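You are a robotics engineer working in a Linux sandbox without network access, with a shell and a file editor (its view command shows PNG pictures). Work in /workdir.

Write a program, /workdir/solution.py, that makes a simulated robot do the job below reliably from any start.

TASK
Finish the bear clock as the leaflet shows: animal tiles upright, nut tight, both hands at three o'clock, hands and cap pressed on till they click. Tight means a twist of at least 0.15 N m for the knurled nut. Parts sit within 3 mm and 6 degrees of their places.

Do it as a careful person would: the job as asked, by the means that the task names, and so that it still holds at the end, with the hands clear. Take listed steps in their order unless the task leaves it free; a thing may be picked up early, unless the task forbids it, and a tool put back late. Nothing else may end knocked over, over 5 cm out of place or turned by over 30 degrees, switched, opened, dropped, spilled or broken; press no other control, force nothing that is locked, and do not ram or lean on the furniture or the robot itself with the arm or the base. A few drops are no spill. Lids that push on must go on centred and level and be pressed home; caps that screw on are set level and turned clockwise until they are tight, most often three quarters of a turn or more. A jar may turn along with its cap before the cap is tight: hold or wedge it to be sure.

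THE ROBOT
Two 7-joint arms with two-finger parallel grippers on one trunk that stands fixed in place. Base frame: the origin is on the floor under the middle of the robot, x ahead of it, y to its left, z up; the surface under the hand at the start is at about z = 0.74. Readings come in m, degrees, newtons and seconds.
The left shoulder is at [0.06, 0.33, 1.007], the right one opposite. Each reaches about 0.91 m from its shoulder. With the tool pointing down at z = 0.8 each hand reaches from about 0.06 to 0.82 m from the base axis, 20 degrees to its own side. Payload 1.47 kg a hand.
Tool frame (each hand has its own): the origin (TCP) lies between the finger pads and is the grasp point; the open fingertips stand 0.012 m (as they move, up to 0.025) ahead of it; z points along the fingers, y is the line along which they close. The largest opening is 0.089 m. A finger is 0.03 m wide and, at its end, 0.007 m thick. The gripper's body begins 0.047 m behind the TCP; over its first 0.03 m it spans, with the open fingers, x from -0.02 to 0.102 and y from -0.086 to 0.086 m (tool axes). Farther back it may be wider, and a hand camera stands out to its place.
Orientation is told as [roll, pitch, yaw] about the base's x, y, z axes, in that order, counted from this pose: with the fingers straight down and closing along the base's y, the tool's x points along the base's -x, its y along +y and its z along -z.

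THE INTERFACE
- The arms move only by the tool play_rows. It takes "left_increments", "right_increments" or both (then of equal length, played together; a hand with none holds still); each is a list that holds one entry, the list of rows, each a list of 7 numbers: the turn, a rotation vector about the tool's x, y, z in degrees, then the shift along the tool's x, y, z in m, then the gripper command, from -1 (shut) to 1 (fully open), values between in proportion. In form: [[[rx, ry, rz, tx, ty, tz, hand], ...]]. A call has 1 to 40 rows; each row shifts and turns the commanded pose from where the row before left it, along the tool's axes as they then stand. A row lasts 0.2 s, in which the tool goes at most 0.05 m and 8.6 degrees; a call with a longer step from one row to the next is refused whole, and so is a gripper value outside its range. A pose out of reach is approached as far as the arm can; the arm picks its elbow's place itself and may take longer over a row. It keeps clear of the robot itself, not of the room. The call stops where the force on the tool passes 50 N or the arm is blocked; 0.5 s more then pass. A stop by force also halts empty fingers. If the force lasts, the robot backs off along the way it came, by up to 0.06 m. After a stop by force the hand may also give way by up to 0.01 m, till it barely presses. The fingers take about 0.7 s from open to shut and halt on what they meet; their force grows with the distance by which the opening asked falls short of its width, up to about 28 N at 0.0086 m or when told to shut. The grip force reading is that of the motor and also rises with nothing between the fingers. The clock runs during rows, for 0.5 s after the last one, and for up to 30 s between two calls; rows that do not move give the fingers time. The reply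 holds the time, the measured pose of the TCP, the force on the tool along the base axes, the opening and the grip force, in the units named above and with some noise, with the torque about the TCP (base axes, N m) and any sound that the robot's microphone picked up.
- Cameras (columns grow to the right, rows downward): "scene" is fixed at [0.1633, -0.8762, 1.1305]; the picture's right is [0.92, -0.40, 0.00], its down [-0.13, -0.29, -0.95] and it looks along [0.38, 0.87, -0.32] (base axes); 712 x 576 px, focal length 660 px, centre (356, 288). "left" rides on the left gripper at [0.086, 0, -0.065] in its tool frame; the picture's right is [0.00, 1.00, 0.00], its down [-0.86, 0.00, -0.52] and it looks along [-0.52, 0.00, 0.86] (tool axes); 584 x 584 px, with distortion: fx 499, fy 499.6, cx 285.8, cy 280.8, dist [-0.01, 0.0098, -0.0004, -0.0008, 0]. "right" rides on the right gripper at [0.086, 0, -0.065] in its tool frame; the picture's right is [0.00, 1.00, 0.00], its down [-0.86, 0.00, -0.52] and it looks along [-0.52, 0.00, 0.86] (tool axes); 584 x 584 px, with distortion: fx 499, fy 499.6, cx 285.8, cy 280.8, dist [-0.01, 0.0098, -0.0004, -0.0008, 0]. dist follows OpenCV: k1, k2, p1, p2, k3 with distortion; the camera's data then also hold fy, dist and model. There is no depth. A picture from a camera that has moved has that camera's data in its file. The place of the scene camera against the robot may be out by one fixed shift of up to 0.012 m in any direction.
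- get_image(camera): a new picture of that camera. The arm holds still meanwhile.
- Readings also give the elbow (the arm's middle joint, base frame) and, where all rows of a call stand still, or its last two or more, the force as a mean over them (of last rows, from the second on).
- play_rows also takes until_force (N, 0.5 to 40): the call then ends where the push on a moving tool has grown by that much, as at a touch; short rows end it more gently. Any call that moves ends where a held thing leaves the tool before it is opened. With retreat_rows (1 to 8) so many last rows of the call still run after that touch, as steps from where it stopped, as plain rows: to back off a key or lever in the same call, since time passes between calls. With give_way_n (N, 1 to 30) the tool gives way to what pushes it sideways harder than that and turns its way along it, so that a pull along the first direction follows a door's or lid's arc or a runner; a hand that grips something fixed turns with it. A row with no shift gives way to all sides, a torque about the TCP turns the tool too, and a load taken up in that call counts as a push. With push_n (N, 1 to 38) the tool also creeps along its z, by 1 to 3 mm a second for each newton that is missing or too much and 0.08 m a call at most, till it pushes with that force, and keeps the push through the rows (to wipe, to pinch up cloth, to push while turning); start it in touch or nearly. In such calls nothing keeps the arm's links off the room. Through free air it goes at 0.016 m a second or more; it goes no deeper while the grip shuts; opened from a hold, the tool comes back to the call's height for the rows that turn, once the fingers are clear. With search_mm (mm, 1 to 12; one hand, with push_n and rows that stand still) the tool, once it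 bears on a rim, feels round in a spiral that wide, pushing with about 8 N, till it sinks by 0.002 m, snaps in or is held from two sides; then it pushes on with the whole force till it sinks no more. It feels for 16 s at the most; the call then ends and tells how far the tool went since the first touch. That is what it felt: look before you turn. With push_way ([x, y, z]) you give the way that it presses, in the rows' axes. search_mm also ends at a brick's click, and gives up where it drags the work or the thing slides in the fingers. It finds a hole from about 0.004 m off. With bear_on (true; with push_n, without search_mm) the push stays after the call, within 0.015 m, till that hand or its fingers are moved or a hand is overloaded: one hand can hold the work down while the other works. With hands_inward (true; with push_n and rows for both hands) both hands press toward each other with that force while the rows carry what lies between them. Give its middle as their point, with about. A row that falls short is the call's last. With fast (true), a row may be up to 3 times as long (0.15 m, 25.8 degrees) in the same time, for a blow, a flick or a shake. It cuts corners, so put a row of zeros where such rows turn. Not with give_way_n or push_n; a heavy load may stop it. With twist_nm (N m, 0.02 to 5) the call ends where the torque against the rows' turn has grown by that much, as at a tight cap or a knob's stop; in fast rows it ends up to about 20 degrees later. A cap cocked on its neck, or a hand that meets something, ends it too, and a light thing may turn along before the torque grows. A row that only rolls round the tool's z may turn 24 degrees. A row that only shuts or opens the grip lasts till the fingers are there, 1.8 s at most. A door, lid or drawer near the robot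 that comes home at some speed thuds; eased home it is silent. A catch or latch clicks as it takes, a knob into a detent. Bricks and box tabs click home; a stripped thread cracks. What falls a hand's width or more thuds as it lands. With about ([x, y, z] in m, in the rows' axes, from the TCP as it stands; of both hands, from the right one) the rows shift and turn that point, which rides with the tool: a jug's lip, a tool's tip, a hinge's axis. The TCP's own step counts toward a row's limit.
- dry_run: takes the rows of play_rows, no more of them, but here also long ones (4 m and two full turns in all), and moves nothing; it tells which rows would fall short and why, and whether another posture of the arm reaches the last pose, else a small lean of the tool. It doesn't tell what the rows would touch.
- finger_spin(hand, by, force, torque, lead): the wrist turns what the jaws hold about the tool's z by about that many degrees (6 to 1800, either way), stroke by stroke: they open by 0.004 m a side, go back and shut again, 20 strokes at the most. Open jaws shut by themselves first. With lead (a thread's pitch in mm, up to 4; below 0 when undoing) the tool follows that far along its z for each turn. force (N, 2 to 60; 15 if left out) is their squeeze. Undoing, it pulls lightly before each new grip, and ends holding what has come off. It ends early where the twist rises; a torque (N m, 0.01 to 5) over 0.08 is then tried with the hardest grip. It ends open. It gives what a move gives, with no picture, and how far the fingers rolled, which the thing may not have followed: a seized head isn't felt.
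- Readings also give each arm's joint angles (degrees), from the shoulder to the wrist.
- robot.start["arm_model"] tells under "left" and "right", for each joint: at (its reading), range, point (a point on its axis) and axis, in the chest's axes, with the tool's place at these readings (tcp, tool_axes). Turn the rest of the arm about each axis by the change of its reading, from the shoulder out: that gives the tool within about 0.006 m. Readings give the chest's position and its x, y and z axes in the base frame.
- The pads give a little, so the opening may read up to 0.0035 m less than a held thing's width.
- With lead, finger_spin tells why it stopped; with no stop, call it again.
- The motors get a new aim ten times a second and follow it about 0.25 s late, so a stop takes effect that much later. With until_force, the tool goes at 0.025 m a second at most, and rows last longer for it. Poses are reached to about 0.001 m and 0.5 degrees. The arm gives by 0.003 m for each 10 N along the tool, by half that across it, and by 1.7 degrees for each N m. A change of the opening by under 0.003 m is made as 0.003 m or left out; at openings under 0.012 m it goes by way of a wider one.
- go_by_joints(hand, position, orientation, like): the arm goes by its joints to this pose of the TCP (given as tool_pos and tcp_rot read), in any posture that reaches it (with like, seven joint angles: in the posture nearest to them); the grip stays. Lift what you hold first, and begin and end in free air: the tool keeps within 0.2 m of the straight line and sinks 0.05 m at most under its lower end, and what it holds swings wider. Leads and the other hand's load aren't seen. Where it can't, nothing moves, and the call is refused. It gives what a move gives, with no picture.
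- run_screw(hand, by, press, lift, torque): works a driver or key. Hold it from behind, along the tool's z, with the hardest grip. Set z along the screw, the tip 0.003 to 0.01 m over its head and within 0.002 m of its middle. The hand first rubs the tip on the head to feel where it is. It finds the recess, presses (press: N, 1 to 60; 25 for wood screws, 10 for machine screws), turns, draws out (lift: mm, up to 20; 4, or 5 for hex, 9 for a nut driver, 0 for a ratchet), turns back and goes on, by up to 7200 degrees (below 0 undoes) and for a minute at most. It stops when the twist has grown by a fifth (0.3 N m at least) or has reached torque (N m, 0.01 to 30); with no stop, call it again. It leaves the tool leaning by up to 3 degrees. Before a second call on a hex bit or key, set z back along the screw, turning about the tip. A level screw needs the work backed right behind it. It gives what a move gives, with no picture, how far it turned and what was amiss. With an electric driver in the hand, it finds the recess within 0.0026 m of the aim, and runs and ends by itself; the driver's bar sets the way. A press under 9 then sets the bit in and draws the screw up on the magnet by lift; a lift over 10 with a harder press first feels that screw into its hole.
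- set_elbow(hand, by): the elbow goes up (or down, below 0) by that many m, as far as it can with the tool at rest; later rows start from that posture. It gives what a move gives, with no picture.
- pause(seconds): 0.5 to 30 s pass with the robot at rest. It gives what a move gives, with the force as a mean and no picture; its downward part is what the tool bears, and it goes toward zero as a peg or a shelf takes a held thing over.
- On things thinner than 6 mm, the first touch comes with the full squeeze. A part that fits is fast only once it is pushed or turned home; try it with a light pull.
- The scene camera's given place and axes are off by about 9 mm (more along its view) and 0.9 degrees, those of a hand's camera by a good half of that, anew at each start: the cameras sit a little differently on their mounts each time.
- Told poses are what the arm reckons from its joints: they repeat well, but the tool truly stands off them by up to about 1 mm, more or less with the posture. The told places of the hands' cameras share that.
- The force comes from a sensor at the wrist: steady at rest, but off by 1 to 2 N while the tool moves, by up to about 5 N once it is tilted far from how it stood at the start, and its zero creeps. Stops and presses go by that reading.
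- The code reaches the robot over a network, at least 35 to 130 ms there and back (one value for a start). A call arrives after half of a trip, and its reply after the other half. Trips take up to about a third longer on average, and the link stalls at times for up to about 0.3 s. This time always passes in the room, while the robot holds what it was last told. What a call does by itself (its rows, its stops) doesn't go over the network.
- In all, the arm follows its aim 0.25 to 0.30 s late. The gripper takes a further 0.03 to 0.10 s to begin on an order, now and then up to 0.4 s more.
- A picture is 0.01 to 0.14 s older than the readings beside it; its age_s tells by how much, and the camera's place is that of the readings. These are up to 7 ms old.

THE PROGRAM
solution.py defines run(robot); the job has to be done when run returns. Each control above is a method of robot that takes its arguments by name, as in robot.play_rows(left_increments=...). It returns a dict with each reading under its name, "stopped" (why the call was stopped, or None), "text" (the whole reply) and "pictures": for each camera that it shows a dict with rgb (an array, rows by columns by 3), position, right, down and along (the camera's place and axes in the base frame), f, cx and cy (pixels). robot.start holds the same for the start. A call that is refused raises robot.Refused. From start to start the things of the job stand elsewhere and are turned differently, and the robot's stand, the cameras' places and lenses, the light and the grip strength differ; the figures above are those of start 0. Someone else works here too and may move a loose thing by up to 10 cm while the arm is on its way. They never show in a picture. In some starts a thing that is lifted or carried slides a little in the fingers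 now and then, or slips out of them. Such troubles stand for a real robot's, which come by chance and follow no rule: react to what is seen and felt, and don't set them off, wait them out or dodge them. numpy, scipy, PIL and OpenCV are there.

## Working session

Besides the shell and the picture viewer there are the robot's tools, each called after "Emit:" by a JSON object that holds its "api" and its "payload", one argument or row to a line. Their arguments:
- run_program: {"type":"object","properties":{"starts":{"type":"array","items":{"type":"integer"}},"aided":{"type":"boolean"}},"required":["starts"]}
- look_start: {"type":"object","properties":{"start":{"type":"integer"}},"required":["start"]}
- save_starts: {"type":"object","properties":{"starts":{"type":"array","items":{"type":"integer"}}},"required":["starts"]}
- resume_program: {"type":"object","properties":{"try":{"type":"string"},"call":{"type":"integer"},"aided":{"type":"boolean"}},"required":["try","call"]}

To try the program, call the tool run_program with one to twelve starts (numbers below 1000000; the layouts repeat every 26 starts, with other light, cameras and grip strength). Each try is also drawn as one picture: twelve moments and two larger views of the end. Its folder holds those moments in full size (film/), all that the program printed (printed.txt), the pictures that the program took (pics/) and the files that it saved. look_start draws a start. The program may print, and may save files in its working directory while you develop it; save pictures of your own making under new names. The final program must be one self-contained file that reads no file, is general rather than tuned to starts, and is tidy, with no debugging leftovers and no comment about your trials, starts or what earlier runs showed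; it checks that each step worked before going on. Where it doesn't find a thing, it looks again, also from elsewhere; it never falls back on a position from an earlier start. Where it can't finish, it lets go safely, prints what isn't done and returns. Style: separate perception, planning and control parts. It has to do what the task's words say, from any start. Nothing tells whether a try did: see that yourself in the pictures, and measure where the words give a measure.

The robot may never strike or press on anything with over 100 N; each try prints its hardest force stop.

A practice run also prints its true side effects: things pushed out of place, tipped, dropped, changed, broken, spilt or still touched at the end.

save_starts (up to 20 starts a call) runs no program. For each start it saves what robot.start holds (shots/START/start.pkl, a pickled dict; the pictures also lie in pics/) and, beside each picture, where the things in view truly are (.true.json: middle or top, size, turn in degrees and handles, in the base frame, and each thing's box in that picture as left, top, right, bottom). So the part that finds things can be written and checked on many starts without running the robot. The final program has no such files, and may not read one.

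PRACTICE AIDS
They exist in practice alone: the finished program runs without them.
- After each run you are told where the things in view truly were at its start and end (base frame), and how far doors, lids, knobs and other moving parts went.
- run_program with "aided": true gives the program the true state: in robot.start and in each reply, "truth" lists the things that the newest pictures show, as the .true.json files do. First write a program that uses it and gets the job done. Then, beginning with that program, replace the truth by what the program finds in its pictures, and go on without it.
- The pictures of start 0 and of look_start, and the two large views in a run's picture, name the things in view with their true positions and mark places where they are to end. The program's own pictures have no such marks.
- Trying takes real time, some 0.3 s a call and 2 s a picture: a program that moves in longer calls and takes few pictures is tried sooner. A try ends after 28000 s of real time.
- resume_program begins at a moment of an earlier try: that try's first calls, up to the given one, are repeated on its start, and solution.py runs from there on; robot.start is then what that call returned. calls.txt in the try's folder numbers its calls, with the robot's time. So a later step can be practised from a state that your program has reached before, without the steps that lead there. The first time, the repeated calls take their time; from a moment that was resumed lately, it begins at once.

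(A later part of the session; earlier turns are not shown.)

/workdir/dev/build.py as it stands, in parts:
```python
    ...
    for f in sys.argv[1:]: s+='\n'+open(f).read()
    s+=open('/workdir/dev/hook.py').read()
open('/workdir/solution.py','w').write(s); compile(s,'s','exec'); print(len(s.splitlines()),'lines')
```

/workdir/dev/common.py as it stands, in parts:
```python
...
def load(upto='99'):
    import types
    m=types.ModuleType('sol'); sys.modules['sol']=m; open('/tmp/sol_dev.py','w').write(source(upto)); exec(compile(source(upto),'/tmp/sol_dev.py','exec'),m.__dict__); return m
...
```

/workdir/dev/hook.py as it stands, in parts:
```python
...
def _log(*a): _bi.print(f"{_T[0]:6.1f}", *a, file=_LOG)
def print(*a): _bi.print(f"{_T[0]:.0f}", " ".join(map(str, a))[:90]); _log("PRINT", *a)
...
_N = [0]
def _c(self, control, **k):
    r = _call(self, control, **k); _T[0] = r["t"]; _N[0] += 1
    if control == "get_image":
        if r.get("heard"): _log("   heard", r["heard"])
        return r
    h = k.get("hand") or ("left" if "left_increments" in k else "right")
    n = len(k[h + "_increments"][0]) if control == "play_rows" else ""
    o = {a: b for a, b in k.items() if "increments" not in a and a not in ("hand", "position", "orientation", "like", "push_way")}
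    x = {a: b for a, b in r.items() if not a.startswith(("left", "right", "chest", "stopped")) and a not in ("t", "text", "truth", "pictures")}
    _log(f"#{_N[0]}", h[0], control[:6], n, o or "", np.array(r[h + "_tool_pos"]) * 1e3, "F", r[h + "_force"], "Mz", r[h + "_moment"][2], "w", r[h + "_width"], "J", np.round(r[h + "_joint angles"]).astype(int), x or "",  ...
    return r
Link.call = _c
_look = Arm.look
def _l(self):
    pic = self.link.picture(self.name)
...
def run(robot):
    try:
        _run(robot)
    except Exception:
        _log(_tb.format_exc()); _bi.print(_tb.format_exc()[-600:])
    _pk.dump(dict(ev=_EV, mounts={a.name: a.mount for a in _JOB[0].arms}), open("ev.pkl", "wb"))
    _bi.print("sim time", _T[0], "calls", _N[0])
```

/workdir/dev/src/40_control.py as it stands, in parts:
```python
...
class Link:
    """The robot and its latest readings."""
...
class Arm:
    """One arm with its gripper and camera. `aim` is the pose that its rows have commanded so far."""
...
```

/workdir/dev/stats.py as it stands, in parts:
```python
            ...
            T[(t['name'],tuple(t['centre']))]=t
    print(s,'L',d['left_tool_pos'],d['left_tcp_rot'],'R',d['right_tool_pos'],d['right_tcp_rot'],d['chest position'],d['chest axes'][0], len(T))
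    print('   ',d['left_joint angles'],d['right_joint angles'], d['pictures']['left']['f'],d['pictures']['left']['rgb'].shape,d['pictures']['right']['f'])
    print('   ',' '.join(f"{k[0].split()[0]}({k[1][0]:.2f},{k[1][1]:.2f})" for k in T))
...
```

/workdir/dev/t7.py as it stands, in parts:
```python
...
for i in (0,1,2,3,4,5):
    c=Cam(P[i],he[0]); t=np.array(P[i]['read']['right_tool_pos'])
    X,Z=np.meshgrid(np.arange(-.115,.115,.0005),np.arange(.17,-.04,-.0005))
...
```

Emit:
{"api": "run_program", "payload": {
  "starts": [13,14,15,16,17,18,19,20,21,22,23,24]
}}

```text
start 13: the program ran to its end; ended at 8 s after 4 calls; force stops 0; side effects: none; picture: runs/017_start13/film.png
truly, at the start (base frame, m): cow hour tile middle [0.598, 0.085, 0.747], turned 148.0 degrees; flower tile middle [0.554, -0.258, 0.747], turned 89.0 degrees; flower tile middle [0.508, 0.138, 0.747], turned -44.0 degrees; hen hour tile middle [0.616, -0.321, 0.747], turned -57.0 degrees; flower tile middle [0.725, 0.077, 0.747], turned -83.0 degrees; piglet hour tile middle [0.761, -0.276, 0.747], turned -97.0 degrees; flower tile middle [0.598, 0.186, 0.747], turned -142.0 degrees; flower tile middle [0.553, -0.394, 0.747], turned -108.0 degrees; panda hour tile middle [0.672, 0.143, 0.747], turned -96.0 degrees; flower tile middle [0.814, -0.267, 0.747], turned 117.0 degrees; flower tile middle [0.703, 0.234, 0.747], turned -158.0 degrees; flower tile middle [0.789, -0.373, 0.747], turned -104.0 degrees; rosette middle [0.509, 0.259, 0.744], turned -154.0 degrees; knurled nut middle [0.692, 0.366, 0.746], turned 87.0 degrees; short clock hand middle [0.705, -0.375, 0.745], turned -155.0 degrees; long clock hand middle [0.634, -0.447, 0.745], turned 136.0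 degrees
truly, at the end (base frame, m): cow hour tile middle [0.598, 0.085, 0.747], turned 148.0 degrees; flower tile middle [0.554, -0.258, 0.747], turned 89.0 degrees; flower tile middle [0.508, 0.138, 0.747], turned -44.0 degrees; hen hour tile middle [0.616, -0.321, 0.747], turned -57.0 degrees; flower tile middle [0.725, 0.077, 0.747], turned -83.0 degrees; piglet hour tile middle [0.761, -0.276, 0.747], turned -97.0 degrees; flower tile middle [0.598, 0.186, 0.747], turned -142.0 degrees; flower tile middle [0.553, -0.394, 0.747], turned -108.0 degrees; panda hour tile middle [0.672, 0.143, 0.747], turned -96.0 degrees; flower tile middle [0.703, 0.234, 0.747], turned -158.0 degrees; rosette middle [0.509, 0.259, 0.744], turned -154.0 degrees; knurled nut middle [0.692, 0.366, 0.746], turned 87.0 degrees; short clock hand middle [0.705, -0.375, 0.745], turned -155.0 degrees; long clock hand middle [0.634, -0.447, 0.745], turned 136.0 degrees; centre cap middle [0.837, 0.167, 0.746], turned -134.0 degrees; bear clock face middle [0.686, -0.092, 0.779], turned -90.0 degrees
e 1455, in calibrate_camera
    view = self.view_of(arm, self.scene.clock[:3, 3], distance, heading, tilt)
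  File "solution.py", line 1446, in view_of
    return arm.look()
           ~~~~~~~~^^
  File "solution.py", line 1752, in _l
    pic = self.link.picture(self.name)
  File "solution.py", line 1302, in picture
    return self.call("get_image", camera=camera)["pictures"][camera]
           ~~~~~~~~~^^^^^^^^^^^^^^^^^^^^^^^^^^^^
  File "solution.py", line 1739, in _c
    r = _call(self, control, **k); _T[0] = r["t"]; _N[0] += 1
                                           ~^^^^^
KeyError: 't'

sim time 7.5 calls 3

start 14: the program ran to its end; ended at 2 s after 1 calls; force stops 0; side effects: none; picture: runs/017_start14/film.png
truly, at the start (base frame, m): cow hour tile middle [0.482, 0.13, 0.747], turned -75.0 degrees; flower tile middle [0.439, -0.08, 0.747], turned -41.0 degrees; flower tile middle [0.453, 0.24, 0.747], turned -63.0 degrees; hen hour tile middle [0.484, -0.255, 0.747], turned -160.0 degrees; flower tile middle [0.568, 0.161, 0.747], turned 151.0 degrees; piglet hour tile middle [0.544, -0.231, 0.747], turned -80.0 degrees; flower tile middle [0.613, 0.25, 0.747], turned 168.0 degrees; flower tile middle [0.634, -0.276, 0.747], turned -68.0 degrees; panda hour tile middle [0.639, 0.154, 0.747], turned -161.0 degrees; flower tile middle [0.686, -0.212, 0.747], turned -22.0 degrees; flower tile middle [0.725, 0.149, 0.747], turned -88.0 degrees; flower tile middle [0.747, -0.3, 0.747], turned 179.0 degrees; rosette middle [0.628, 0.401, 0.744], turned 8.0 degrees; knurled nut middle [0.703, 0.283, 0.746], turned -33.0 degrees; short clock hand middle [0.489, -0.39, 0.745], turned -71.0 degrees; long clock hand middle [0.562, -0.384, 0.745], turned 127.0 degrees
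truly, at the end (base frame, m): cow hour tile middle [0.482, 0.13, 0.747], turned -75.0 degrees; flower tile middle [0.439, -0.08, 0.747], turned -41.0 degrees; flower tile middle [0.453, 0.24, 0.747], turned -63.0 degrees; hen hour tile middle [0.484, -0.255, 0.747], turned -160.0 degrees; flower tile middle [0.568, 0.161, 0.747], turned 151.0 degrees; piglet hour tile middle [0.544, -0.231, 0.747], turned -80.0 degrees; flower tile middle [0.613, 0.25, 0.747], turned 168.0 degrees; flower tile middle [0.634, -0.276, 0.747], turned -68.0 degrees; panda hour tile middle [0.639, 0.154, 0.747], turned -161.0 degrees; flower tile middle [0.686, -0.212, 0.747], turned -22.0 degrees; flower tile middle [0.725, 0.149, 0.747], turned -88.0 degrees; flower tile middle [0.747, -0.3, 0.747], turned 179.0 degrees; rosette middle [0.628, 0.401, 0.744], turned 8.0 degrees; knurled nut middle [0.703, 0.283, 0.746], turned -33.0 degrees; short clock hand middle [0.489, -0.39, 0.745], turned -71.0 degrees; long clock hand middle [0.562, -0.384, 0.745], turned 127.0 degrees
2 Stopped: the left arm stopped on its way: stopped (left hand): the arm was blocked; the co
2 Not done: rosette, knurled nut, panda tile, cow tile, hen tile, piglet tile, pink flower t
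sim time 1.7 calls 1

start 15: the program ran to its end; ended at 8 s after 4 calls; force stops 0; side effects: none; picture: runs/017_start15/film.png
truly, at the start (base frame, m): cow hour tile middle [0.425, 0.147, 0.747], turned -59.0 degrees; flower tile middle [0.457, -0.091, 0.747], turned -119.0 degrees; flower tile middle [0.431, 0.277, 0.747], turned -176.0 degrees; hen hour tile middle [0.465, -0.157, 0.747], turned 149.0 degrees; flower tile middle [0.641, 0.296, 0.747], turned -108.0 degrees; piglet hour tile middle [0.749, -0.117, 0.747], turned -94.0 degrees; flower tile middle [0.559, 0.325, 0.747], turned -98.0 degrees; flower tile middle [0.567, -0.154, 0.747], turned -107.0 degrees; panda hour tile middle [0.567, 0.261, 0.747], turned -17.0 degrees; flower tile middle [0.69, -0.159, 0.747], turned -38.0 degrees; flower tile middle [0.769, 0.239, 0.747], turned -112.0 degrees; flower tile middle [0.764, -0.286, 0.747], turned 115.0 degrees; rosette middle [0.752, 0.482, 0.744], turned -21.0 degrees; knurled nut middle [0.597, 0.441, 0.746], turned -85.0 degrees; short clock hand middle [0.529, -0.263, 0.745], turned 58.0 degrees; long clock hand middle [0.711, -0.288, 0.745], turned 9.0 degrees
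truly, at the end (base frame, m): cow hour tile middle [0.425, 0.147, 0.747], turned -59.0 degrees; flower tile middle [0.457, -0.091, 0.747], turned -119.0 degrees; flower tile middle [0.431, 0.277, 0.747], turned -176.0 degrees; hen hour tile middle [0.465, -0.157, 0.747], turned 149.0 degrees; flower tile middle [0.641, 0.296, 0.747], turned -108.0 degrees; piglet hour tile middle [0.749, -0.117, 0.747], turned -94.0 degrees; flower tile middle [0.559, 0.325, 0.747], turned -98.0 degrees; flower tile middle [0.567, -0.154, 0.747], turned -107.0 degrees; panda hour tile middle [0.567, 0.261, 0.747], turned -17.0 degrees; flower tile middle [0.69, -0.159, 0.747], turned -38.0 degrees; flower tile middle [0.769, 0.239, 0.747], turned -112.0 degrees; flower tile middle [0.764, -0.286, 0.747], turned 115.0 degrees; rosette middle [0.752, 0.482, 0.744], turned -21.0 degrees; knurled nut middle [0.597, 0.441, 0.746], turned -85.0 degrees; short clock hand middle [0.529, -0.263, 0.745], turned 58.0 degrees; long clock hand middle [0.711, -0.288, 0.745], turned 9.0 degrees
e 1455, in calibrate_camera
    view = self.view_of(arm, self.scene.clock[:3, 3], distance, heading, tilt)
  File "solution.py", line 1446, in view_of
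    return arm.look()
           ~~~~~~~~^^
  File "solution.py", line 1752, in _l
    pic = self.link.picture(self.name)
  File "solution.py", line 1302, in picture
    return self.call("get_image", camera=camera)["pictures"][camera]
           ~~~~~~~~~^^^^^^^^^^^^^^^^^^^^^^^^^^^^
  File "solution.py", line 1739, in _c
    r = _call(self, control, **k); _T[0] = r["t"]; _N[0] += 1
                                           ~^^^^^
KeyError: 't'

sim time 7.6 calls 3

start 16: the program ran to its end; ended at 8 s after 4 calls; force stops 0; side effects: none; picture: runs/017_start16/film.png
truly, at the start (base frame, m): cow hour tile middle [0.41, 0.136, 0.747], turned -144.0 degrees; flower tile middle [0.346, -0.055, 0.747], turned -129.0 degrees; flower tile middle [0.517, 0.39, 0.747], turned -166.0 degrees; hen hour tile middle [0.486, -0.132, 0.747], turned -32.0 degrees; flower tile middle [0.484, 0.249, 0.747], turned 28.0 degrees; piglet hour tile middle [0.636, -0.209, 0.747], turned 180.0 degrees; flower tile middle [0.584, 0.276, 0.747], turned -80.0 degrees; flower tile middle [0.582, -0.148, 0.747], turned 30.0 degrees; panda hour tile middle [0.641, 0.295, 0.747], turned -126.0 degrees; flower tile middle [0.687, -0.152, 0.747], turned 89.0 degrees; flower tile middle [0.73, 0.225, 0.747], turned 92.0 degrees; flower tile middle [0.789, -0.199, 0.747], turned -71.0 degrees; rosette middle [0.407, 0.29, 0.744], turned 85.0 degrees; knurled nut middle [0.631, 0.466, 0.746], turned -120.0 degrees; short clock hand middle [0.547, -0.424, 0.745], turned 4.0 degrees; long clock hand middle [0.719, -0.275, 0.745], turned 76.0 degrees
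truly, at the end (base frame, m): cow hour tile middle [0.41, 0.136, 0.747], turned -144.0 degrees; flower tile middle [0.346, -0.055, 0.747], turned -129.0 degrees; flower tile middle [0.517, 0.39, 0.747], turned -166.0 degrees; hen hour tile middle [0.486, -0.132, 0.747], turned -32.0 degrees; flower tile middle [0.484, 0.249, 0.747], turned 28.0 degrees; piglet hour tile middle [0.636, -0.209, 0.747], turned 180.0 degrees; flower tile middle [0.584, 0.276, 0.747], turned -80.0 degrees; flower tile middle [0.582, -0.148, 0.747], turned 30.0 degrees; panda hour tile middle [0.641, 0.295, 0.747], turned -126.0 degrees; flower tile middle [0.687, -0.152, 0.747], turned 89.0 degrees; flower tile middle [0.73, 0.225, 0.747], turned 92.0 degrees; flower tile middle [0.789, -0.199, 0.747], turned -71.0 degrees; rosette middle [0.407, 0.29, 0.744], turned 85.0 degrees; knurled nut middle [0.631, 0.466, 0.746], turned -120.0 degrees; short clock hand middle [0.547, -0.424, 0.745], turned 4.0 degrees; long clock hand middle [0.719, -0.275, 0.745], turned 76.0 degrees
e 1455, in calibrate_camera
    view = self.view_of(arm, self.scene.clock[:3, 3], distance, heading, tilt)
  File "solution.py", line 1446, in view_of
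    return arm.look()
           ~~~~~~~~^^
  File "solution.py", line 1752, in _l
    pic = self.link.picture(self.name)
  File "solution.py", line 1302, in picture
    return self.call("get_image", camera=camera)["pictures"][camera]
           ~~~~~~~~~^^^^^^^^^^^^^^^^^^^^^^^^^^^^
  File "solution.py", line 1739, in _c
    r = _call(self, control, **k); _T[0] = r["t"]; _N[0] += 1
                                           ~^^^^^
KeyError: 't'

sim time 7.5 calls 3

start 17: the program ran to its end; ended at 8 s after 4 calls; force stops 0; side effects: none; picture: runs/017_start17/film.png
truly, at the start (base frame, m): cow hour tile middle [0.523, 0.169, 0.747], turned 8.0 degrees; flower tile middle [0.503, -0.248, 0.747], turned -93.0 degrees; flower tile middle [0.429, 0.241, 0.747], turned -159.0 degrees; hen hour tile middle [0.566, -0.368, 0.747], turned -111.0 degrees; flower tile middle [0.574, 0.132, 0.747], turned -95.0 degrees; piglet hour tile middle [0.642, -0.223, 0.747], turned -96.0 degrees; flower tile middle [0.565, 0.225, 0.747], turned 127.0 degrees; flower tile middle [0.667, -0.283, 0.747], turned -68.0 degrees; panda hour tile middle [0.623, 0.206, 0.747], turned -144.0 degrees; flower tile middle [0.784, -0.265, 0.747], turned -85.0 degrees; flower tile middle [0.711, 0.181, 0.747], turned -66.0 degrees; flower tile middle [0.888, -0.252, 0.747], turned 118.0 degrees; rosette middle [0.789, 0.401, 0.744], turned -162.0 degrees; knurled nut middle [0.559, 0.284, 0.746], turned 35.0 degrees; short clock hand middle [0.515, -0.466, 0.745], turned -172.0 degrees; long clock hand middle [0.691, -0.455, 0.745], turned 157.0 degrees
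truly, at the end (base frame, m): cow hour tile middle [0.523, 0.169, 0.747], turned 8.0 degrees; flower tile middle [0.503, -0.248, 0.747], turned -93.0 degrees; flower tile middle [0.429, 0.241, 0.747], turned -159.0 degrees; hen hour tile middle [0.566, -0.368, 0.747], turned -111.0 degrees; flower tile middle [0.574, 0.132, 0.747], turned -95.0 degrees; piglet hour tile middle [0.642, -0.223, 0.747], turned -96.0 degrees; flower tile middle [0.565, 0.225, 0.747], turned 127.0 degrees; flower tile middle [0.667, -0.283, 0.747], turned -68.0 degrees; panda hour tile middle [0.623, 0.206, 0.747], turned -144.0 degrees; flower tile middle [0.784, -0.265, 0.747], turned -85.0 degrees; flower tile middle [0.711, 0.181, 0.747], turned -66.0 degrees; flower tile middle [0.888, -0.252, 0.747], turned 118.0 degrees; knurled nut middle [0.559, 0.284, 0.746], turned 35.0 degrees; short clock hand middle [0.515, -0.466, 0.745], turned -172.0 degrees; long clock hand middle [0.691, -0.455, 0.745], turned 157.0 degrees; centre cap middle [0.704, 0.285, 0.746], turned -38.0 degrees
e 1455, in calibrate_camera
    view = self.view_of(arm, self.scene.clock[:3, 3], distance, heading, tilt)
  File "solution.py", line 1446, in view_of
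    return arm.look()
           ~~~~~~~~^^
  File "solution.py", line 1752, in _l
    pic = self.link.picture(self.name)
  File "solution.py", line 1302, in picture
    return self.call("get_image", camera=camera)["pictures"][camera]
           ~~~~~~~~~^^^^^^^^^^^^^^^^^^^^^^^^^^^^
  File "solution.py", line 1739, in _c
    r = _call(self, control, **k); _T[0] = r["t"]; _N[0] += 1
                                           ~^^^^^
KeyError: 't'

sim time 7.8 calls 3

start 18: the program ran to its end; ended at 8 s after 4 calls; force stops 0; side effects: none; picture: runs/017_start18/film.png
truly, at the start (base frame, m): cow hour tile middle [0.4, 0.1, 0.747], turned 111.0 degrees; flower tile middle [0.449, -0.105, 0.747], turned -132.0 degrees; flower tile middle [0.534, 0.232, 0.747], turned -71.0 degrees; hen hour tile middle [0.423, -0.297, 0.747], turned -122.0 degrees; flower tile middle [0.684, 0.143, 0.747], turned -75.0 degrees; piglet hour tile middle [0.591, -0.235, 0.747], turned -61.0 degrees; flower tile middle [0.622, 0.136, 0.747], turned -38.0 degrees; flower tile middle [0.662, -0.281, 0.747], turned -8.0 degrees; panda hour tile middle [0.754, 0.132, 0.747], turned 74.0 degrees; flower tile middle [0.655, -0.221, 0.747], turned -11.0 degrees; flower tile middle [0.722, 0.245, 0.747], turned 79.0 degrees; flower tile middle [0.758, -0.26, 0.747], turned -33.0 degrees; rosette middle [0.794, 0.356, 0.744], turned 145.0 degrees; knurled nut middle [0.65, 0.335, 0.746], turned 26.0 degrees; short clock hand middle [0.597, -0.33, 0.745], turned -78.0 degrees; long clock hand middle [0.633, -0.421, 0.745], turned 114.0 degrees
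truly, at the end (base frame, m): cow hour tile middle [0.4, 0.1, 0.747], turned 111.0 degrees; flower tile middle [0.449, -0.105, 0.747], turned -132.0 degrees; flower tile middle [0.534, 0.232, 0.747], turned -71.0 degrees; hen hour tile middle [0.423, -0.297, 0.747], turned -122.0 degrees; flower tile middle [0.684, 0.143, 0.747], turned -75.0 degrees; piglet hour tile middle [0.591, -0.235, 0.747], turned -61.0 degrees; flower tile middle [0.622, 0.136, 0.747], turned -38.0 degrees; flower tile middle [0.662, -0.281, 0.747], turned -8.0 degrees; panda hour tile middle [0.754, 0.132, 0.747], turned 74.0 degrees; flower tile middle [0.655, -0.221, 0.747], turned -11.0 degrees; flower tile middle [0.722, 0.245, 0.747], turned 79.0 degrees; flower tile middle [0.758, -0.26, 0.747], turned -33.0 degrees; rosette middle [0.794, 0.356, 0.744], turned 145.0 degrees; knurled nut middle [0.65, 0.335, 0.746], turned 26.0 degrees; short clock hand middle [0.597, -0.33, 0.745], turned -78.0 degrees; long clock hand middle [0.633, -0.421, 0.745], turned 114.0 degrees
e 1455, in calibrate_camera
    view = self.view_of(arm, self.scene.clock[:3, 3], distance, heading, tilt)
  File "solution.py", line 1446, in view_of
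    return arm.look()
           ~~~~~~~~^^
  File "solution.py", line 1752, in _l
    pic = self.link.picture(self.name)
  File "solution.py", line 1302, in picture
    return self.call("get_image", camera=camera)["pictures"][camera]
           ~~~~~~~~~^^^^^^^^^^^^^^^^^^^^^^^^^^^^
  File "solution.py", line 1739, in _c
    r = _call(self, control, **k); _T[0] = r["t"]; _N[0] += 1
                                           ~^^^^^
KeyError: 't'

sim time 7.6 calls 3

start 19: the program ran to its end; ended at 8 s after 4 calls; force stops 0; side effects: none; picture: runs/017_start19/film.png
truly, at the start (base frame, m): cow hour tile middle [0.651, 0.107, 0.747], turned -174.0 degrees; flower tile middle [0.545, -0.283, 0.747], turned -45.0 degrees; flower tile middle [0.603, 0.096, 0.747], turned -99.0 degrees; hen hour tile middle [0.535, -0.36, 0.747], turned 50.0 degrees; flower tile middle [0.787, 0.176, 0.747], turned -92.0 degrees; piglet hour tile middle [0.693, -0.276, 0.747], turned 101.0 degrees; flower tile middle [0.571, 0.156, 0.747], turned -72.0 degrees; flower tile middle [0.638, -0.349, 0.747], turned 86.0 degrees; panda hour tile middle [0.718, 0.176, 0.747], turned -139.0 degrees; flower tile middle [0.771, -0.266, 0.747], turned -49.0 degrees; flower tile middle [0.91, 0.206, 0.747], turned -148.0 degrees; flower tile middle [0.845, -0.332, 0.747], turned -68.0 degrees; rosette middle [0.506, 0.201, 0.744], turned -64.0 degrees; knurled nut middle [0.712, 0.325, 0.746], turned -134.0 degrees; short clock hand middle [0.481, -0.429, 0.745], turned -10.0 degrees; long clock hand middle [0.666, -0.477, 0.745], turned -40.0 degrees
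truly, at the end (base frame, m): cow hour tile middle [0.651, 0.107, 0.747], turned -174.0 degrees; flower tile middle [0.545, -0.283, 0.747], turned -45.0 degrees; flower tile middle [0.603, 0.096, 0.747], turned -99.0 degrees; hen hour tile middle [0.535, -0.36, 0.747], turned 50.0 degrees; flower tile middle [0.787, 0.176, 0.747], turned -92.0 degrees; piglet hour tile middle [0.693, -0.276, 0.747], turned 101.0 degrees; flower tile middle [0.571, 0.156, 0.747], turned -72.0 degrees; flower tile middle [0.638, -0.349, 0.747], turned 86.0 degrees; panda hour tile middle [0.718, 0.176, 0.747], turned -139.0 degrees; flower tile middle [0.771, -0.266, 0.747], turned -49.0 degrees; flower tile middle [0.91, 0.206, 0.747], turned -148.0 degrees; flower tile middle [0.845, -0.332, 0.747], turned -68.0 degrees; rosette middle [0.506, 0.201, 0.744], turned -64.0 degrees; knurled nut middle [0.712, 0.325, 0.746], turned -134.0 degrees; short clock hand middle [0.481, -0.429, 0.745], turned -10.0 degrees; long clock hand middle [0.666, -0.477, 0.745], turned -40.0 degrees
e 1455, in calibrate_camera
    view = self.view_of(arm, self.scene.clock[:3, 3], distance, heading, tilt)
  File "solution.py", line 1446, in view_of
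    return arm.look()
           ~~~~~~~~^^
  File "solution.py", line 1752, in _l
    pic = self.link.picture(self.name)
  File "solution.py", line 1302, in picture
    return self.call("get_image", camera=camera)["pictures"][camera]
           ~~~~~~~~~^^^^^^^^^^^^^^^^^^^^^^^^^^^^
  File "solution.py", line 1739, in _c
    r = _call(self, control, **k); _T[0] = r["t"]; _N[0] += 1
                                           ~^^^^^
KeyError: 't'

sim time 7.6 calls 3

start 20: the program ran to its end; ended at 7 s after 4 calls; force stops 0; side effects: none; picture: runs/017_start20/film.png
truly, at the start (base frame, m): cow hour tile middle [0.425, 0.11, 0.747], turned 0.0 degrees; flower tile middle [0.501, -0.223, 0.747], turned 76.0 degrees; flower tile middle [0.661, 0.247, 0.747], turned 128.0 degrees; hen hour tile middle [0.468, -0.317, 0.747], turned 84.0 degrees; flower tile middle [0.705, 0.134, 0.747], turned -106.0 degrees; piglet hour tile middle [0.561, -0.285, 0.747], turned -90.0 degrees; flower tile middle [0.681, 0.189, 0.747], turned 94.0 degrees; flower tile middle [0.589, -0.223, 0.747], turned -71.0 degrees; panda hour tile middle [0.746, 0.206, 0.747], turned 160.0 degrees; flower tile middle [0.69, -0.244, 0.747], turned 40.0 degrees; flower tile middle [0.827, 0.225, 0.747], turned 63.0 degrees; flower tile middle [0.682, -0.322, 0.747], turned 19.0 degrees; rosette middle [0.571, 0.252, 0.744], turned -7.0 degrees; knurled nut middle [0.538, 0.324, 0.746], turned 60.0 degrees; short clock hand middle [0.521, -0.386, 0.745], turned -7.0 degrees; long clock hand middle [0.65, -0.372, 0.745], turned -85.0 degrees
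truly, at the end (base frame, m): cow hour tile middle [0.425, 0.11, 0.747], turned 0.0 degrees; flower tile middle [0.501, -0.223, 0.747], turned 76.0 degrees; flower tile middle [0.661, 0.247, 0.747], turned 128.0 degrees; hen hour tile middle [0.468, -0.317, 0.747], turned 84.0 degrees; flower tile middle [0.705, 0.134, 0.747], turned -106.0 degrees; piglet hour tile middle [0.561, -0.285, 0.747], turned -90.0 degrees; flower tile middle [0.681, 0.189, 0.747], turned 94.0 degrees; flower tile middle [0.589, -0.223, 0.747], turned -71.0 degrees; panda hour tile middle [0.746, 0.206, 0.747], turned 160.0 degrees; flower tile middle [0.69, -0.244, 0.747], turned 40.0 degrees; flower tile middle [0.827, 0.225, 0.747], turned 63.0 degrees; flower tile middle [0.682, -0.322, 0.747], turned 19.0 degrees; rosette middle [0.571, 0.252, 0.744], turned -7.0 degrees; knurled nut middle [0.538, 0.324, 0.746], turned 60.0 degrees; short clock hand middle [0.521, -0.386, 0.745], turned -7.0 degrees; long clock hand middle [0.65, -0.372, 0.745], turned -85.0 degrees
e 1455, in calibrate_camera
    view = self.view_of(arm, self.scene.clock[:3, 3], distance, heading, tilt)
  File "solution.py", line 1446, in view_of
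    return arm.look()
           ~~~~~~~~^^
  File "solution.py", line 1752, in _l
    pic = self.link.picture(self.name)
  File "solution.py", line 1302, in picture
    return self.call("get_image", camera=camera)["pictures"][camera]
           ~~~~~~~~~^^^^^^^^^^^^^^^^^^^^^^^^^^^^
  File "solution.py", line 1739, in _c
    r = _call(self, control, **k); _T[0] = r["t"]; _N[0] += 1
                                           ~^^^^^
KeyError: 't'

sim time 7.4 calls 3

start 21: the program ran to its end; ended at 8 s after 4 calls; force stops 0; side effects: none; picture: runs/017_start21/film.png
truly, at the start (base frame, m): cow hour tile middle [0.458, 0.129, 0.747], turned -62.0 degrees; flower tile middle [0.54, -0.194, 0.747], turned 142.0 degrees; flower tile middle [0.507, 0.235, 0.747], turned 61.0 degrees; hen hour tile middle [0.534, -0.257, 0.747], turned 144.0 degrees; flower tile middle [0.561, 0.214, 0.747], turned -80.0 degrees; piglet hour tile middle [0.628, -0.17, 0.747], turned 121.0 degrees; flower tile middle [0.623, 0.264, 0.747], turned 62.0 degrees; flower tile middle [0.596, -0.226, 0.747], turned -96.0 degrees; panda hour tile middle [0.711, 0.229, 0.747], turned -105.0 degrees; flower tile middle [0.755, -0.16, 0.747], turned -69.0 degrees; flower tile middle [0.593, 0.321, 0.747], turned 84.0 degrees; flower tile middle [0.778, -0.279, 0.747], turned -106.0 degrees; rosette middle [0.81, 0.239, 0.744], turned -40.0 degrees; knurled nut middle [0.491, 0.423, 0.746], turned -139.0 degrees; short clock hand middle [0.435, -0.288, 0.745], turned -37.0 degrees; long clock hand middle [0.567, -0.336, 0.745], turned 70.0 degrees
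truly, at the end (base frame, m): cow hour tile middle [0.458, 0.129, 0.747], turned -62.0 degrees; flower tile middle [0.54, -0.194, 0.747], turned 142.0 degrees; flower tile middle [0.507, 0.235, 0.747], turned 61.0 degrees; hen hour tile middle [0.534, -0.257, 0.747], turned 144.0 degrees; flower tile middle [0.561, 0.214, 0.747], turned -80.0 degrees; piglet hour tile middle [0.628, -0.17, 0.747], turned 121.0 degrees; flower tile middle [0.623, 0.264, 0.747], turned 62.0 degrees; flower tile middle [0.596, -0.226, 0.747], turned -96.0 degrees; panda hour tile middle [0.711, 0.229, 0.747], turned -105.0 degrees; flower tile middle [0.755, -0.16, 0.747], turned -69.0 degrees; flower tile middle [0.593, 0.321, 0.747], turned 84.0 degrees; flower tile middle [0.778, -0.279, 0.747], turned -106.0 degrees; rosette middle [0.81, 0.239, 0.744], turned -40.0 degrees; knurled nut middle [0.491, 0.423, 0.746], turned -139.0 degrees; short clock hand middle [0.435, -0.288, 0.745], turned -37.0 degrees; long clock hand middle [0.567, -0.336, 0.745], turned 70.0 degrees
e 1455, in calibrate_camera
    view = self.view_of(arm, self.scene.clock[:3, 3], distance, heading, tilt)
  File "solution.py", line 1446, in view_of
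    return arm.look()
           ~~~~~~~~^^
  File "solution.py", line 1752, in _l
    pic = self.link.picture(self.name)
  File "solution.py", line 1302, in picture
    return self.call("get_image", camera=camera)["pictures"][camera]
           ~~~~~~~~~^^^^^^^^^^^^^^^^^^^^^^^^^^^^
  File "solution.py", line 1739, in _c
    r = _call(self, control, **k); _T[0] = r["t"]; _N[0] += 1
                                           ~^^^^^
KeyError: 't'

sim time 8.0 calls 3

start 22: the program ran to its end; ended at 8 s after 4 calls; force stops 0; side effects: none; picture: runs/017_start22/film.png
truly, at the start (base frame, m): cow hour tile middle [0.489, 0.168, 0.747], turned -111.0 degrees; flower tile middle [0.464, -0.123, 0.747], turned 129.0 degrees; flower tile middle [0.561, 0.207, 0.747], turned 166.0 degrees; hen hour tile middle [0.583, -0.165, 0.747], turned 71.0 degrees; flower tile middle [0.702, 0.176, 0.747], turned -104.0 degrees; piglet hour tile middle [0.616, -0.223, 0.747], turned -93.0 degrees; flower tile middle [0.566, 0.268, 0.747], turned 126.0 degrees; flower tile middle [0.673, -0.22, 0.747], turned -118.0 degrees; panda hour tile middle [0.769, 0.21, 0.747], turned 45.0 degrees; flower tile middle [0.785, -0.173, 0.747], turned 22.0 degrees; flower tile middle [0.656, 0.279, 0.747], turned 126.0 degrees; flower tile middle [0.785, -0.289, 0.747], turned 169.0 degrees; rosette middle [0.708, 0.392, 0.744], turned -45.0 degrees; knurled nut middle [0.627, 0.373, 0.746], turned 79.0 degrees; short clock hand middle [0.435, -0.259, 0.745], turned 67.0 degrees; long clock hand middle [0.665, -0.392, 0.745], turned 152.0 degrees
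truly, at the end (base frame, m): cow hour tile middle [0.489, 0.168, 0.747], turned -111.0 degrees; flower tile middle [0.464, -0.123, 0.747], turned 129.0 degrees; flower tile middle [0.561, 0.207, 0.747], turned 166.0 degrees; hen hour tile middle [0.583, -0.165, 0.747], turned 71.0 degrees; flower tile middle [0.702, 0.176, 0.747], turned -104.0 degrees; piglet hour tile middle [0.616, -0.223, 0.747], turned -93.0 degrees; flower tile middle [0.566, 0.268, 0.747], turned 126.0 degrees; flower tile middle [0.673, -0.22, 0.747], turned -118.0 degrees; panda hour tile middle [0.769, 0.21, 0.747], turned 45.0 degrees; flower tile middle [0.785, -0.173, 0.747], turned 22.0 degrees; flower tile middle [0.656, 0.279, 0.747], turned 126.0 degrees; flower tile middle [0.785, -0.289, 0.747], turned 169.0 degrees; rosette middle [0.708, 0.392, 0.744], turned -45.0 degrees; knurled nut middle [0.627, 0.373, 0.746], turned 79.0 degrees; short clock hand middle [0.435, -0.259, 0.745], turned 67.0 degrees; long clock hand middle [0.665, -0.392, 0.745], turned 152.0 degrees
e 1455, in calibrate_camera
    view = self.view_of(arm, self.scene.clock[:3, 3], distance, heading, tilt)
  File "solution.py", line 1446, in view_of
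    return arm.look()
           ~~~~~~~~^^
  File "solution.py", line 1752, in _l
    pic = self.link.picture(self.name)
  File "solution.py", line 1302, in picture
    return self.call("get_image", camera=camera)["pictures"][camera]
           ~~~~~~~~~^^^^^^^^^^^^^^^^^^^^^^^^^^^^
  File "solution.py", line 1739, in _c
    r = _call(self, control, **k); _T[0] = r["t"]; _N[0] += 1
                                           ~^^^^^
KeyError: 't'

sim time 7.5 calls 3

start 23: the program ran to its end; ended at 9 s after 4 calls; force stops 0; side effects: none; picture: runs/017_start23/film.png
truly, at the start (base frame, m): cow hour tile middle [0.57, 0.123, 0.747], turned -85.0 degrees; flower tile middle [0.566, -0.213, 0.747], turned -170.0 degrees; flower tile middle [0.529, 0.203, 0.747], turned 134.0 degrees; hen hour tile middle [0.462, -0.334, 0.747], turned -176.0 degrees; flower tile middle [0.804, 0.153, 0.747], turned -88.0 degrees; piglet hour tile middle [0.654, -0.254, 0.747], turned -82.0 degrees; flower tile middle [0.634, 0.158, 0.747], turned -108.0 degrees; flower tile middle [0.586, -0.339, 0.747], turned 6.0 degrees; panda hour tile middle [0.738, 0.147, 0.747], turned -60.0 degrees; flower tile middle [0.74, -0.261, 0.747], turned 109.0 degrees; flower tile middle [0.766, 0.251, 0.747], turned -131.0 degrees; flower tile middle [0.802, -0.315, 0.747], turned 26.0 degrees; rosette middle [0.672, 0.287, 0.744], turned -58.0 degrees; knurled nut middle [0.832, 0.383, 0.746], turned 109.0 degrees; short clock hand middle [0.579, -0.451, 0.745], turned 34.0 degrees; long clock hand middle [0.667, -0.449, 0.745], turned -6.0 degrees
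truly, at the end (base frame, m): cow hour tile middle [0.57, 0.123, 0.747], turned -85.0 degrees; flower tile middle [0.566, -0.213, 0.747], turned -170.0 degrees; flower tile middle [0.529, 0.203, 0.747], turned 134.0 degrees; hen hour tile middle [0.462, -0.334, 0.747], turned -176.0 degrees; flower tile middle [0.804, 0.153, 0.747], turned -88.0 degrees; piglet hour tile middle [0.654, -0.254, 0.747], turned -82.0 degrees; flower tile middle [0.634, 0.158, 0.747], turned -108.0 degrees; flower tile middle [0.586, -0.339, 0.747], turned 6.0 degrees; panda hour tile middle [0.738, 0.147, 0.747], turned -60.0 degrees; flower tile middle [0.74, -0.261, 0.747], turned 109.0 degrees; flower tile middle [0.766, 0.251, 0.747], turned -131.0 degrees; flower tile middle [0.802, -0.315, 0.747], turned 26.0 degrees; rosette middle [0.672, 0.287, 0.744], turned -58.0 degrees; knurled nut middle [0.832, 0.383, 0.746], turned 109.0 degrees; short clock hand middle [0.579, -0.451, 0.745], turned 34.0 degrees; long clock hand middle [0.667, -0.449, 0.745], turned -6.0 degrees
e 1455, in calibrate_camera
    view = self.view_of(arm, self.scene.clock[:3, 3], distance, heading, tilt)
  File "solution.py", line 1446, in view_of
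    return arm.look()
           ~~~~~~~~^^
  File "solution.py", line 1752, in _l
    pic = self.link.picture(self.name)
  File "solution.py", line 1302, in picture
    return self.call("get_image", camera=camera)["pictures"][camera]
           ~~~~~~~~~^^^^^^^^^^^^^^^^^^^^^^^^^^^^
  File "solution.py", line 1739, in _c
    r = _call(self, control, **k); _T[0] = r["t"]; _N[0] += 1
                                           ~^^^^^
KeyError: 't'

sim time 8.5 calls 3

start 24: the program ran to its end; ended at 8 s after 4 calls; force stops 0; side effects: none; picture: runs/017_start24/film.png
truly, at the start (base frame, m): cow hour tile middle [0.388, 0.024, 0.747], turned -144.0 degrees; flower tile middle [0.433, -0.26, 0.747], turned -89.0 degrees; flower tile middle [0.514, 0.102, 0.747], turned -68.0 degrees; hen hour tile middle [0.563, -0.294, 0.747], turned 179.0 degrees; flower tile middle [0.627, 0.078, 0.747], turned -58.0 degrees; piglet hour tile middle [0.608, -0.273, 0.747], turned 177.0 degrees; flower tile middle [0.582, 0.209, 0.747], turned 152.0 degrees; flower tile middle [0.504, -0.275, 0.747], turned -15.0 degrees; panda hour tile middle [0.636, 0.154, 0.747], turned 18.0 degrees; flower tile middle [0.718, -0.301, 0.747], turned 80.0 degrees; flower tile middle [0.728, 0.116, 0.747], turned -6.0 degrees; flower tile middle [0.664, -0.301, 0.747], turned 114.0 degrees; rosette middle [0.429, 0.239, 0.744], turned 48.0 degrees; knurled nut middle [0.507, 0.226, 0.746], turned -84.0 degrees; short clock hand middle [0.623, -0.431, 0.745], turned -95.0 degrees; long clock hand middle [0.714, -0.443, 0.745], turned 145.0 degrees
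truly, at the end (base frame, m): cow hour tile middle [0.388, 0.024, 0.747], turned -144.0 degrees; flower tile middle [0.433, -0.26, 0.747], turned -89.0 degrees; flower tile middle [0.514, 0.102, 0.747], turned -68.0 degrees; hen hour tile middle [0.563, -0.294, 0.747], turned 179.0 degrees; flower tile middle [0.627, 0.078, 0.747], turned -58.0 degrees; flower tile middle [0.582, 0.209, 0.747], turned 152.0 degrees; flower tile middle [0.504, -0.275, 0.747], turned -15.0 degrees; panda hour tile middle [0.636, 0.154, 0.747], turned 18.0 degrees; flower tile middle [0.718, -0.301, 0.747], turned 80.0 degrees; flower tile middle [0.728, 0.116, 0.747], turned -6.0 degrees; flower tile middle [0.664, -0.301, 0.747], turned 114.0 degrees; rosette middle [0.429, 0.239, 0.744], turned 48.0 degrees; knurled nut middle [0.507, 0.226, 0.746], turned -84.0 degrees; long clock hand middle [0.714, -0.443, 0.745], turned 145.0 degrees; centre cap middle [0.649, 0.198, 0.746], turned -104.0 degrees; bear clock face middle [0.586, -0.092, 0.779], turned -90.0 degrees
e 1455, in calibrate_camera
    view = self.view_of(arm, self.scene.clock[:3, 3], distance, heading, tilt)
  File "solution.py", line 1446, in view_of
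    return arm.look()
           ~~~~~~~~^^
  File "solution.py", line 1752, in _l
    pic = self.link.picture(self.name)
  File "solution.py", line 1302, in picture
    return self.call("get_image", camera=camera)["pictures"][camera]
           ~~~~~~~~~^^^^^^^^^^^^^^^^^^^^^^^^^^^^
  File "solution.py", line 1739, in _c
    r = _call(self, control, **k); _T[0] = r["t"]; _N[0] += 1
                                           ~^^^^^
KeyError: 't'

sim time 7.6 calls 3
```

```bash
cd /workdir; sed -i 's/return self.call("get_image", camera=camera)\["pictures"\]\[camera\]/return self.robot.get_image(camera=camera)["pictures"][camera]/' dev/src/40_control.py
python - <<'EOF'
s=open('dev/hook.py').read()
s=s.replace('''    if control == "get_image":
        if r.get("heard"): _log("   heard", r["heard"])
        return r
''','').replace('''_look = Arm.look
''','''_pic = Link.picture
def _p(self, camera):
    _N[0] += 1
    return _pic(self, camera)
Link.picture = _p
_look = Arm.look
''').replace("_bi.print(_tb.format_exc()[-600:])","_bi.print(_tb.format_exc()[-150:])")
open('dev/hook.py','w').write(s)
import pickle,glob,numpy as np
np.set_printoptions(precision=0,suppress=True,linewidth=200)
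for i in range(26):
    f=f'shots/{i}/start.pkl'
    try: d=pickle.load(open(f,'rb'))
    except Exception as e: continue
    print(i,np.array(d['left_tool_pos'])*1e3,np.array(d['left_joint angles']),np.array(d['right_tool_pos'])*1e3,np.array(d['right_joint angles']))
EOF
cut -c1-300 runs/017_start14/log.txt; head -c 1500 runs/017_start14/calls.txt
```

```text
0 [ 432.  167. 1071.] [  40.  -15.  -14.  115.   -4.   80. -153.] [ 453. -238. 1014.] [  93.  -40.  -62.  122.  -35.   82. -136.]
1 [ 390.  250. 1088.] [  83.  -46.  -44.  120.  -30.   95. -134.] [ 384.  -78. 1058.] [  44.  -14.   -5.  116.   -1.   77. -141.]
2 [ 456.  277. 1023.] [  69.  -26.  -51.  122.  -21.   76. -154.] [ 445. -126. 1005.] [  42.   -8.  -13.  119.   -2.   69. -150.]
3 [ 371.  123. 1098.] [  61.  -22.  -22.  115.   -8.   85. -139.] [ 433. -235. 1047.] [  92.  -43.  -56.  120.  -35.   88. -134.]
4 [ 396.  240. 1100.] [  60.  -31.  -33.  118.  -16.   89. -148.] [ 448. -114. 1000.] [  30.   -6.   -1.  118.    0.   68. -151.]
5 [449. 208. 994.] [  80.  -24.  -55.  125.  -21.   70. -145.] [ 448. -672. 1040.] [-27.   8. -15.  96.   2.  77. 137.]
6 [ 428.  246. 1018.] [  33.  -20.  -18.  128.   -6.   72. -161.] [ 377. -108. 1096.] [  51.  -18.  -13.  113.   -4.   84. -141.]
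7 [ 447.  121. 1036.] [  41.   -8.  -12.  114.   -2.   74. -150.] [ 485. -224. 1002.] [  99.  -33.  -71.  117.  -32.   77. -140.]
8 [ 258.  547. 1062.] [-44. -36.  -2. 133.  -2.  83. 134.] [ 446. -124. 1042.] [  43.   -8.  -14.  114.   -2.   75. -150.]
9 [445. 129. 992.] [  44.   -8.  -15.  121.   -2.   66. -150.] [ 355. -166. 1091.] [  63.  -31.  -25.  122.  -12.   87. -138.]
10 [ 453.  260. 1068.] [  67.  -24.  -46.  116.  -18.   82. -154.] [ 375. -114. 1078.] [  48.  -19.  -11.  118.   -4.   81. -142.]
11 [ 421.  191. 1041.] [  39.  -18.  -15.  123.   -5.   75. -154.] [ 447. -121. 1051.] [  43.   -8.  -14.  112.   -2.   76. -150.]
12 [ 388.  252. 1075.] [  35.  -29.  -16.  125.   -8.   83. -159.] [ 436. -155. 1065.] [  86.  -22.  -51.  114.  -17.   81. -140.]
13 [436. 156. 992.] [  39.  -12.  -14.  125.   -3.   66. -153.] [ 390. -249. 1080.] [  75.  -41.  -42.  122.  -26.   91. -139.]
14 [567. 234. 998.] [ 122.  -38.  -91.  100.  -39.   81. -142.] [ 437. -150. 1006.] [  83.  -19.  -52.  122.  -16.   71. -141.]
15 [ 399.  233. 1073.] [  36.  -26.  -16.  123.   -7.   82. -157.] [ 426. -179. 1004.] [  82.  -26.  -51.  126.  -21.   73. -140.]
16 [ 400.  232. 1064.] [  36.  -26.  -16.  124.   -7.   80. -157.] [ 442. -137. 1062.] [  83.  -16.  -49.  112.  -13.   79. -142.]
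17 [ 434.  161. 1023.] [  40.  -13.  -14.  121.   -3.   72. -153.] [ 430. -170. 1040.] [  82.  -24.  -49.  120.  -19.   78. -140.]
18 [ 431.  170. 1010.] [  39.  -15.  -14.  124.   -4.   70. -153.] [ 415. -205. 1048.] [  80.  -33.  -47.  123.  -24.   82. -138.]
19 [ 378.  101. 1087.] [  43.  -17.   -6.  114.   -2.   82. -142.] [ 392. -245. 1100.] [  76.  -40.  -41.  118.  -25.   93. -139.]
20 [294. 507. 998.] [-43. -37.   5. 144.   3.  73. 140.] [ 388. -251. 1097.] [  76.  -41.  -41.  120.  -26.   93. -139.]
21 [ 445.  127. 1018.] [  50.   -9.  -21.  118.   -3.   71. -150.] [ 476. -220. 1004.] [  99.  -36.  -69.  118.  -34.   78. -138.]
22 [ 435.  157. 1050.] [  40.  -13.  -14.  117.   -3.   76. -152.] [ 373. -120. 1077.] [  62.  -22.  -22.  118.   -8.   82. -138.]
23 [ 448.  114. 1053.] [  33.   -7.   -4.  110.   -0.   77. -150.] [ 422. -190. 1053.] [  82.  -30.  -48.  120.  -22.   82. -139.]
24 [ 457.   74. 1001.] [  27.   -1.    6.  112.    0.   69. -147.] [ 386. -256. 1100.] [  75.  -42.  -40.  120.  -26.   94. -139.]
25 [ 403.  226. 1079.] [  36.  -24.  -15.  121.   -6.   82. -157.] [ 363. -149. 1099.] [  58.  -26.  -20.  118.   -9.   86. -140.]
   1.7 #1 l go_by_   [ 513.9  277.1 1043.5] F [0.1, -0.3, 0.0] Mz 0.0 w 0.0889 J [  96  -40  -72  110  -31   81 -141] {'the left forearm leant on something, up to 51 N': '', 'stops so far': 1} stopped (left hand): the arm was blocked; the commanded pose is now the measured one
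   1.7 PRINT Stopped: the left arm stopped on its way: stopped (left hand): the arm was blocked; the commanded pose is now the measured one
   1.7 PRINT Not done: rosette, knurled nut, panda tile, cow tile, hen tile, piglet tile, pink flower tile, yellow flower tile, blue flower tile, green flower tile, pink flower tile, yellow flower tile, blue flower tile, green flower tile, short hand, long hand, cap
1 1.7 s go_by_joints
```

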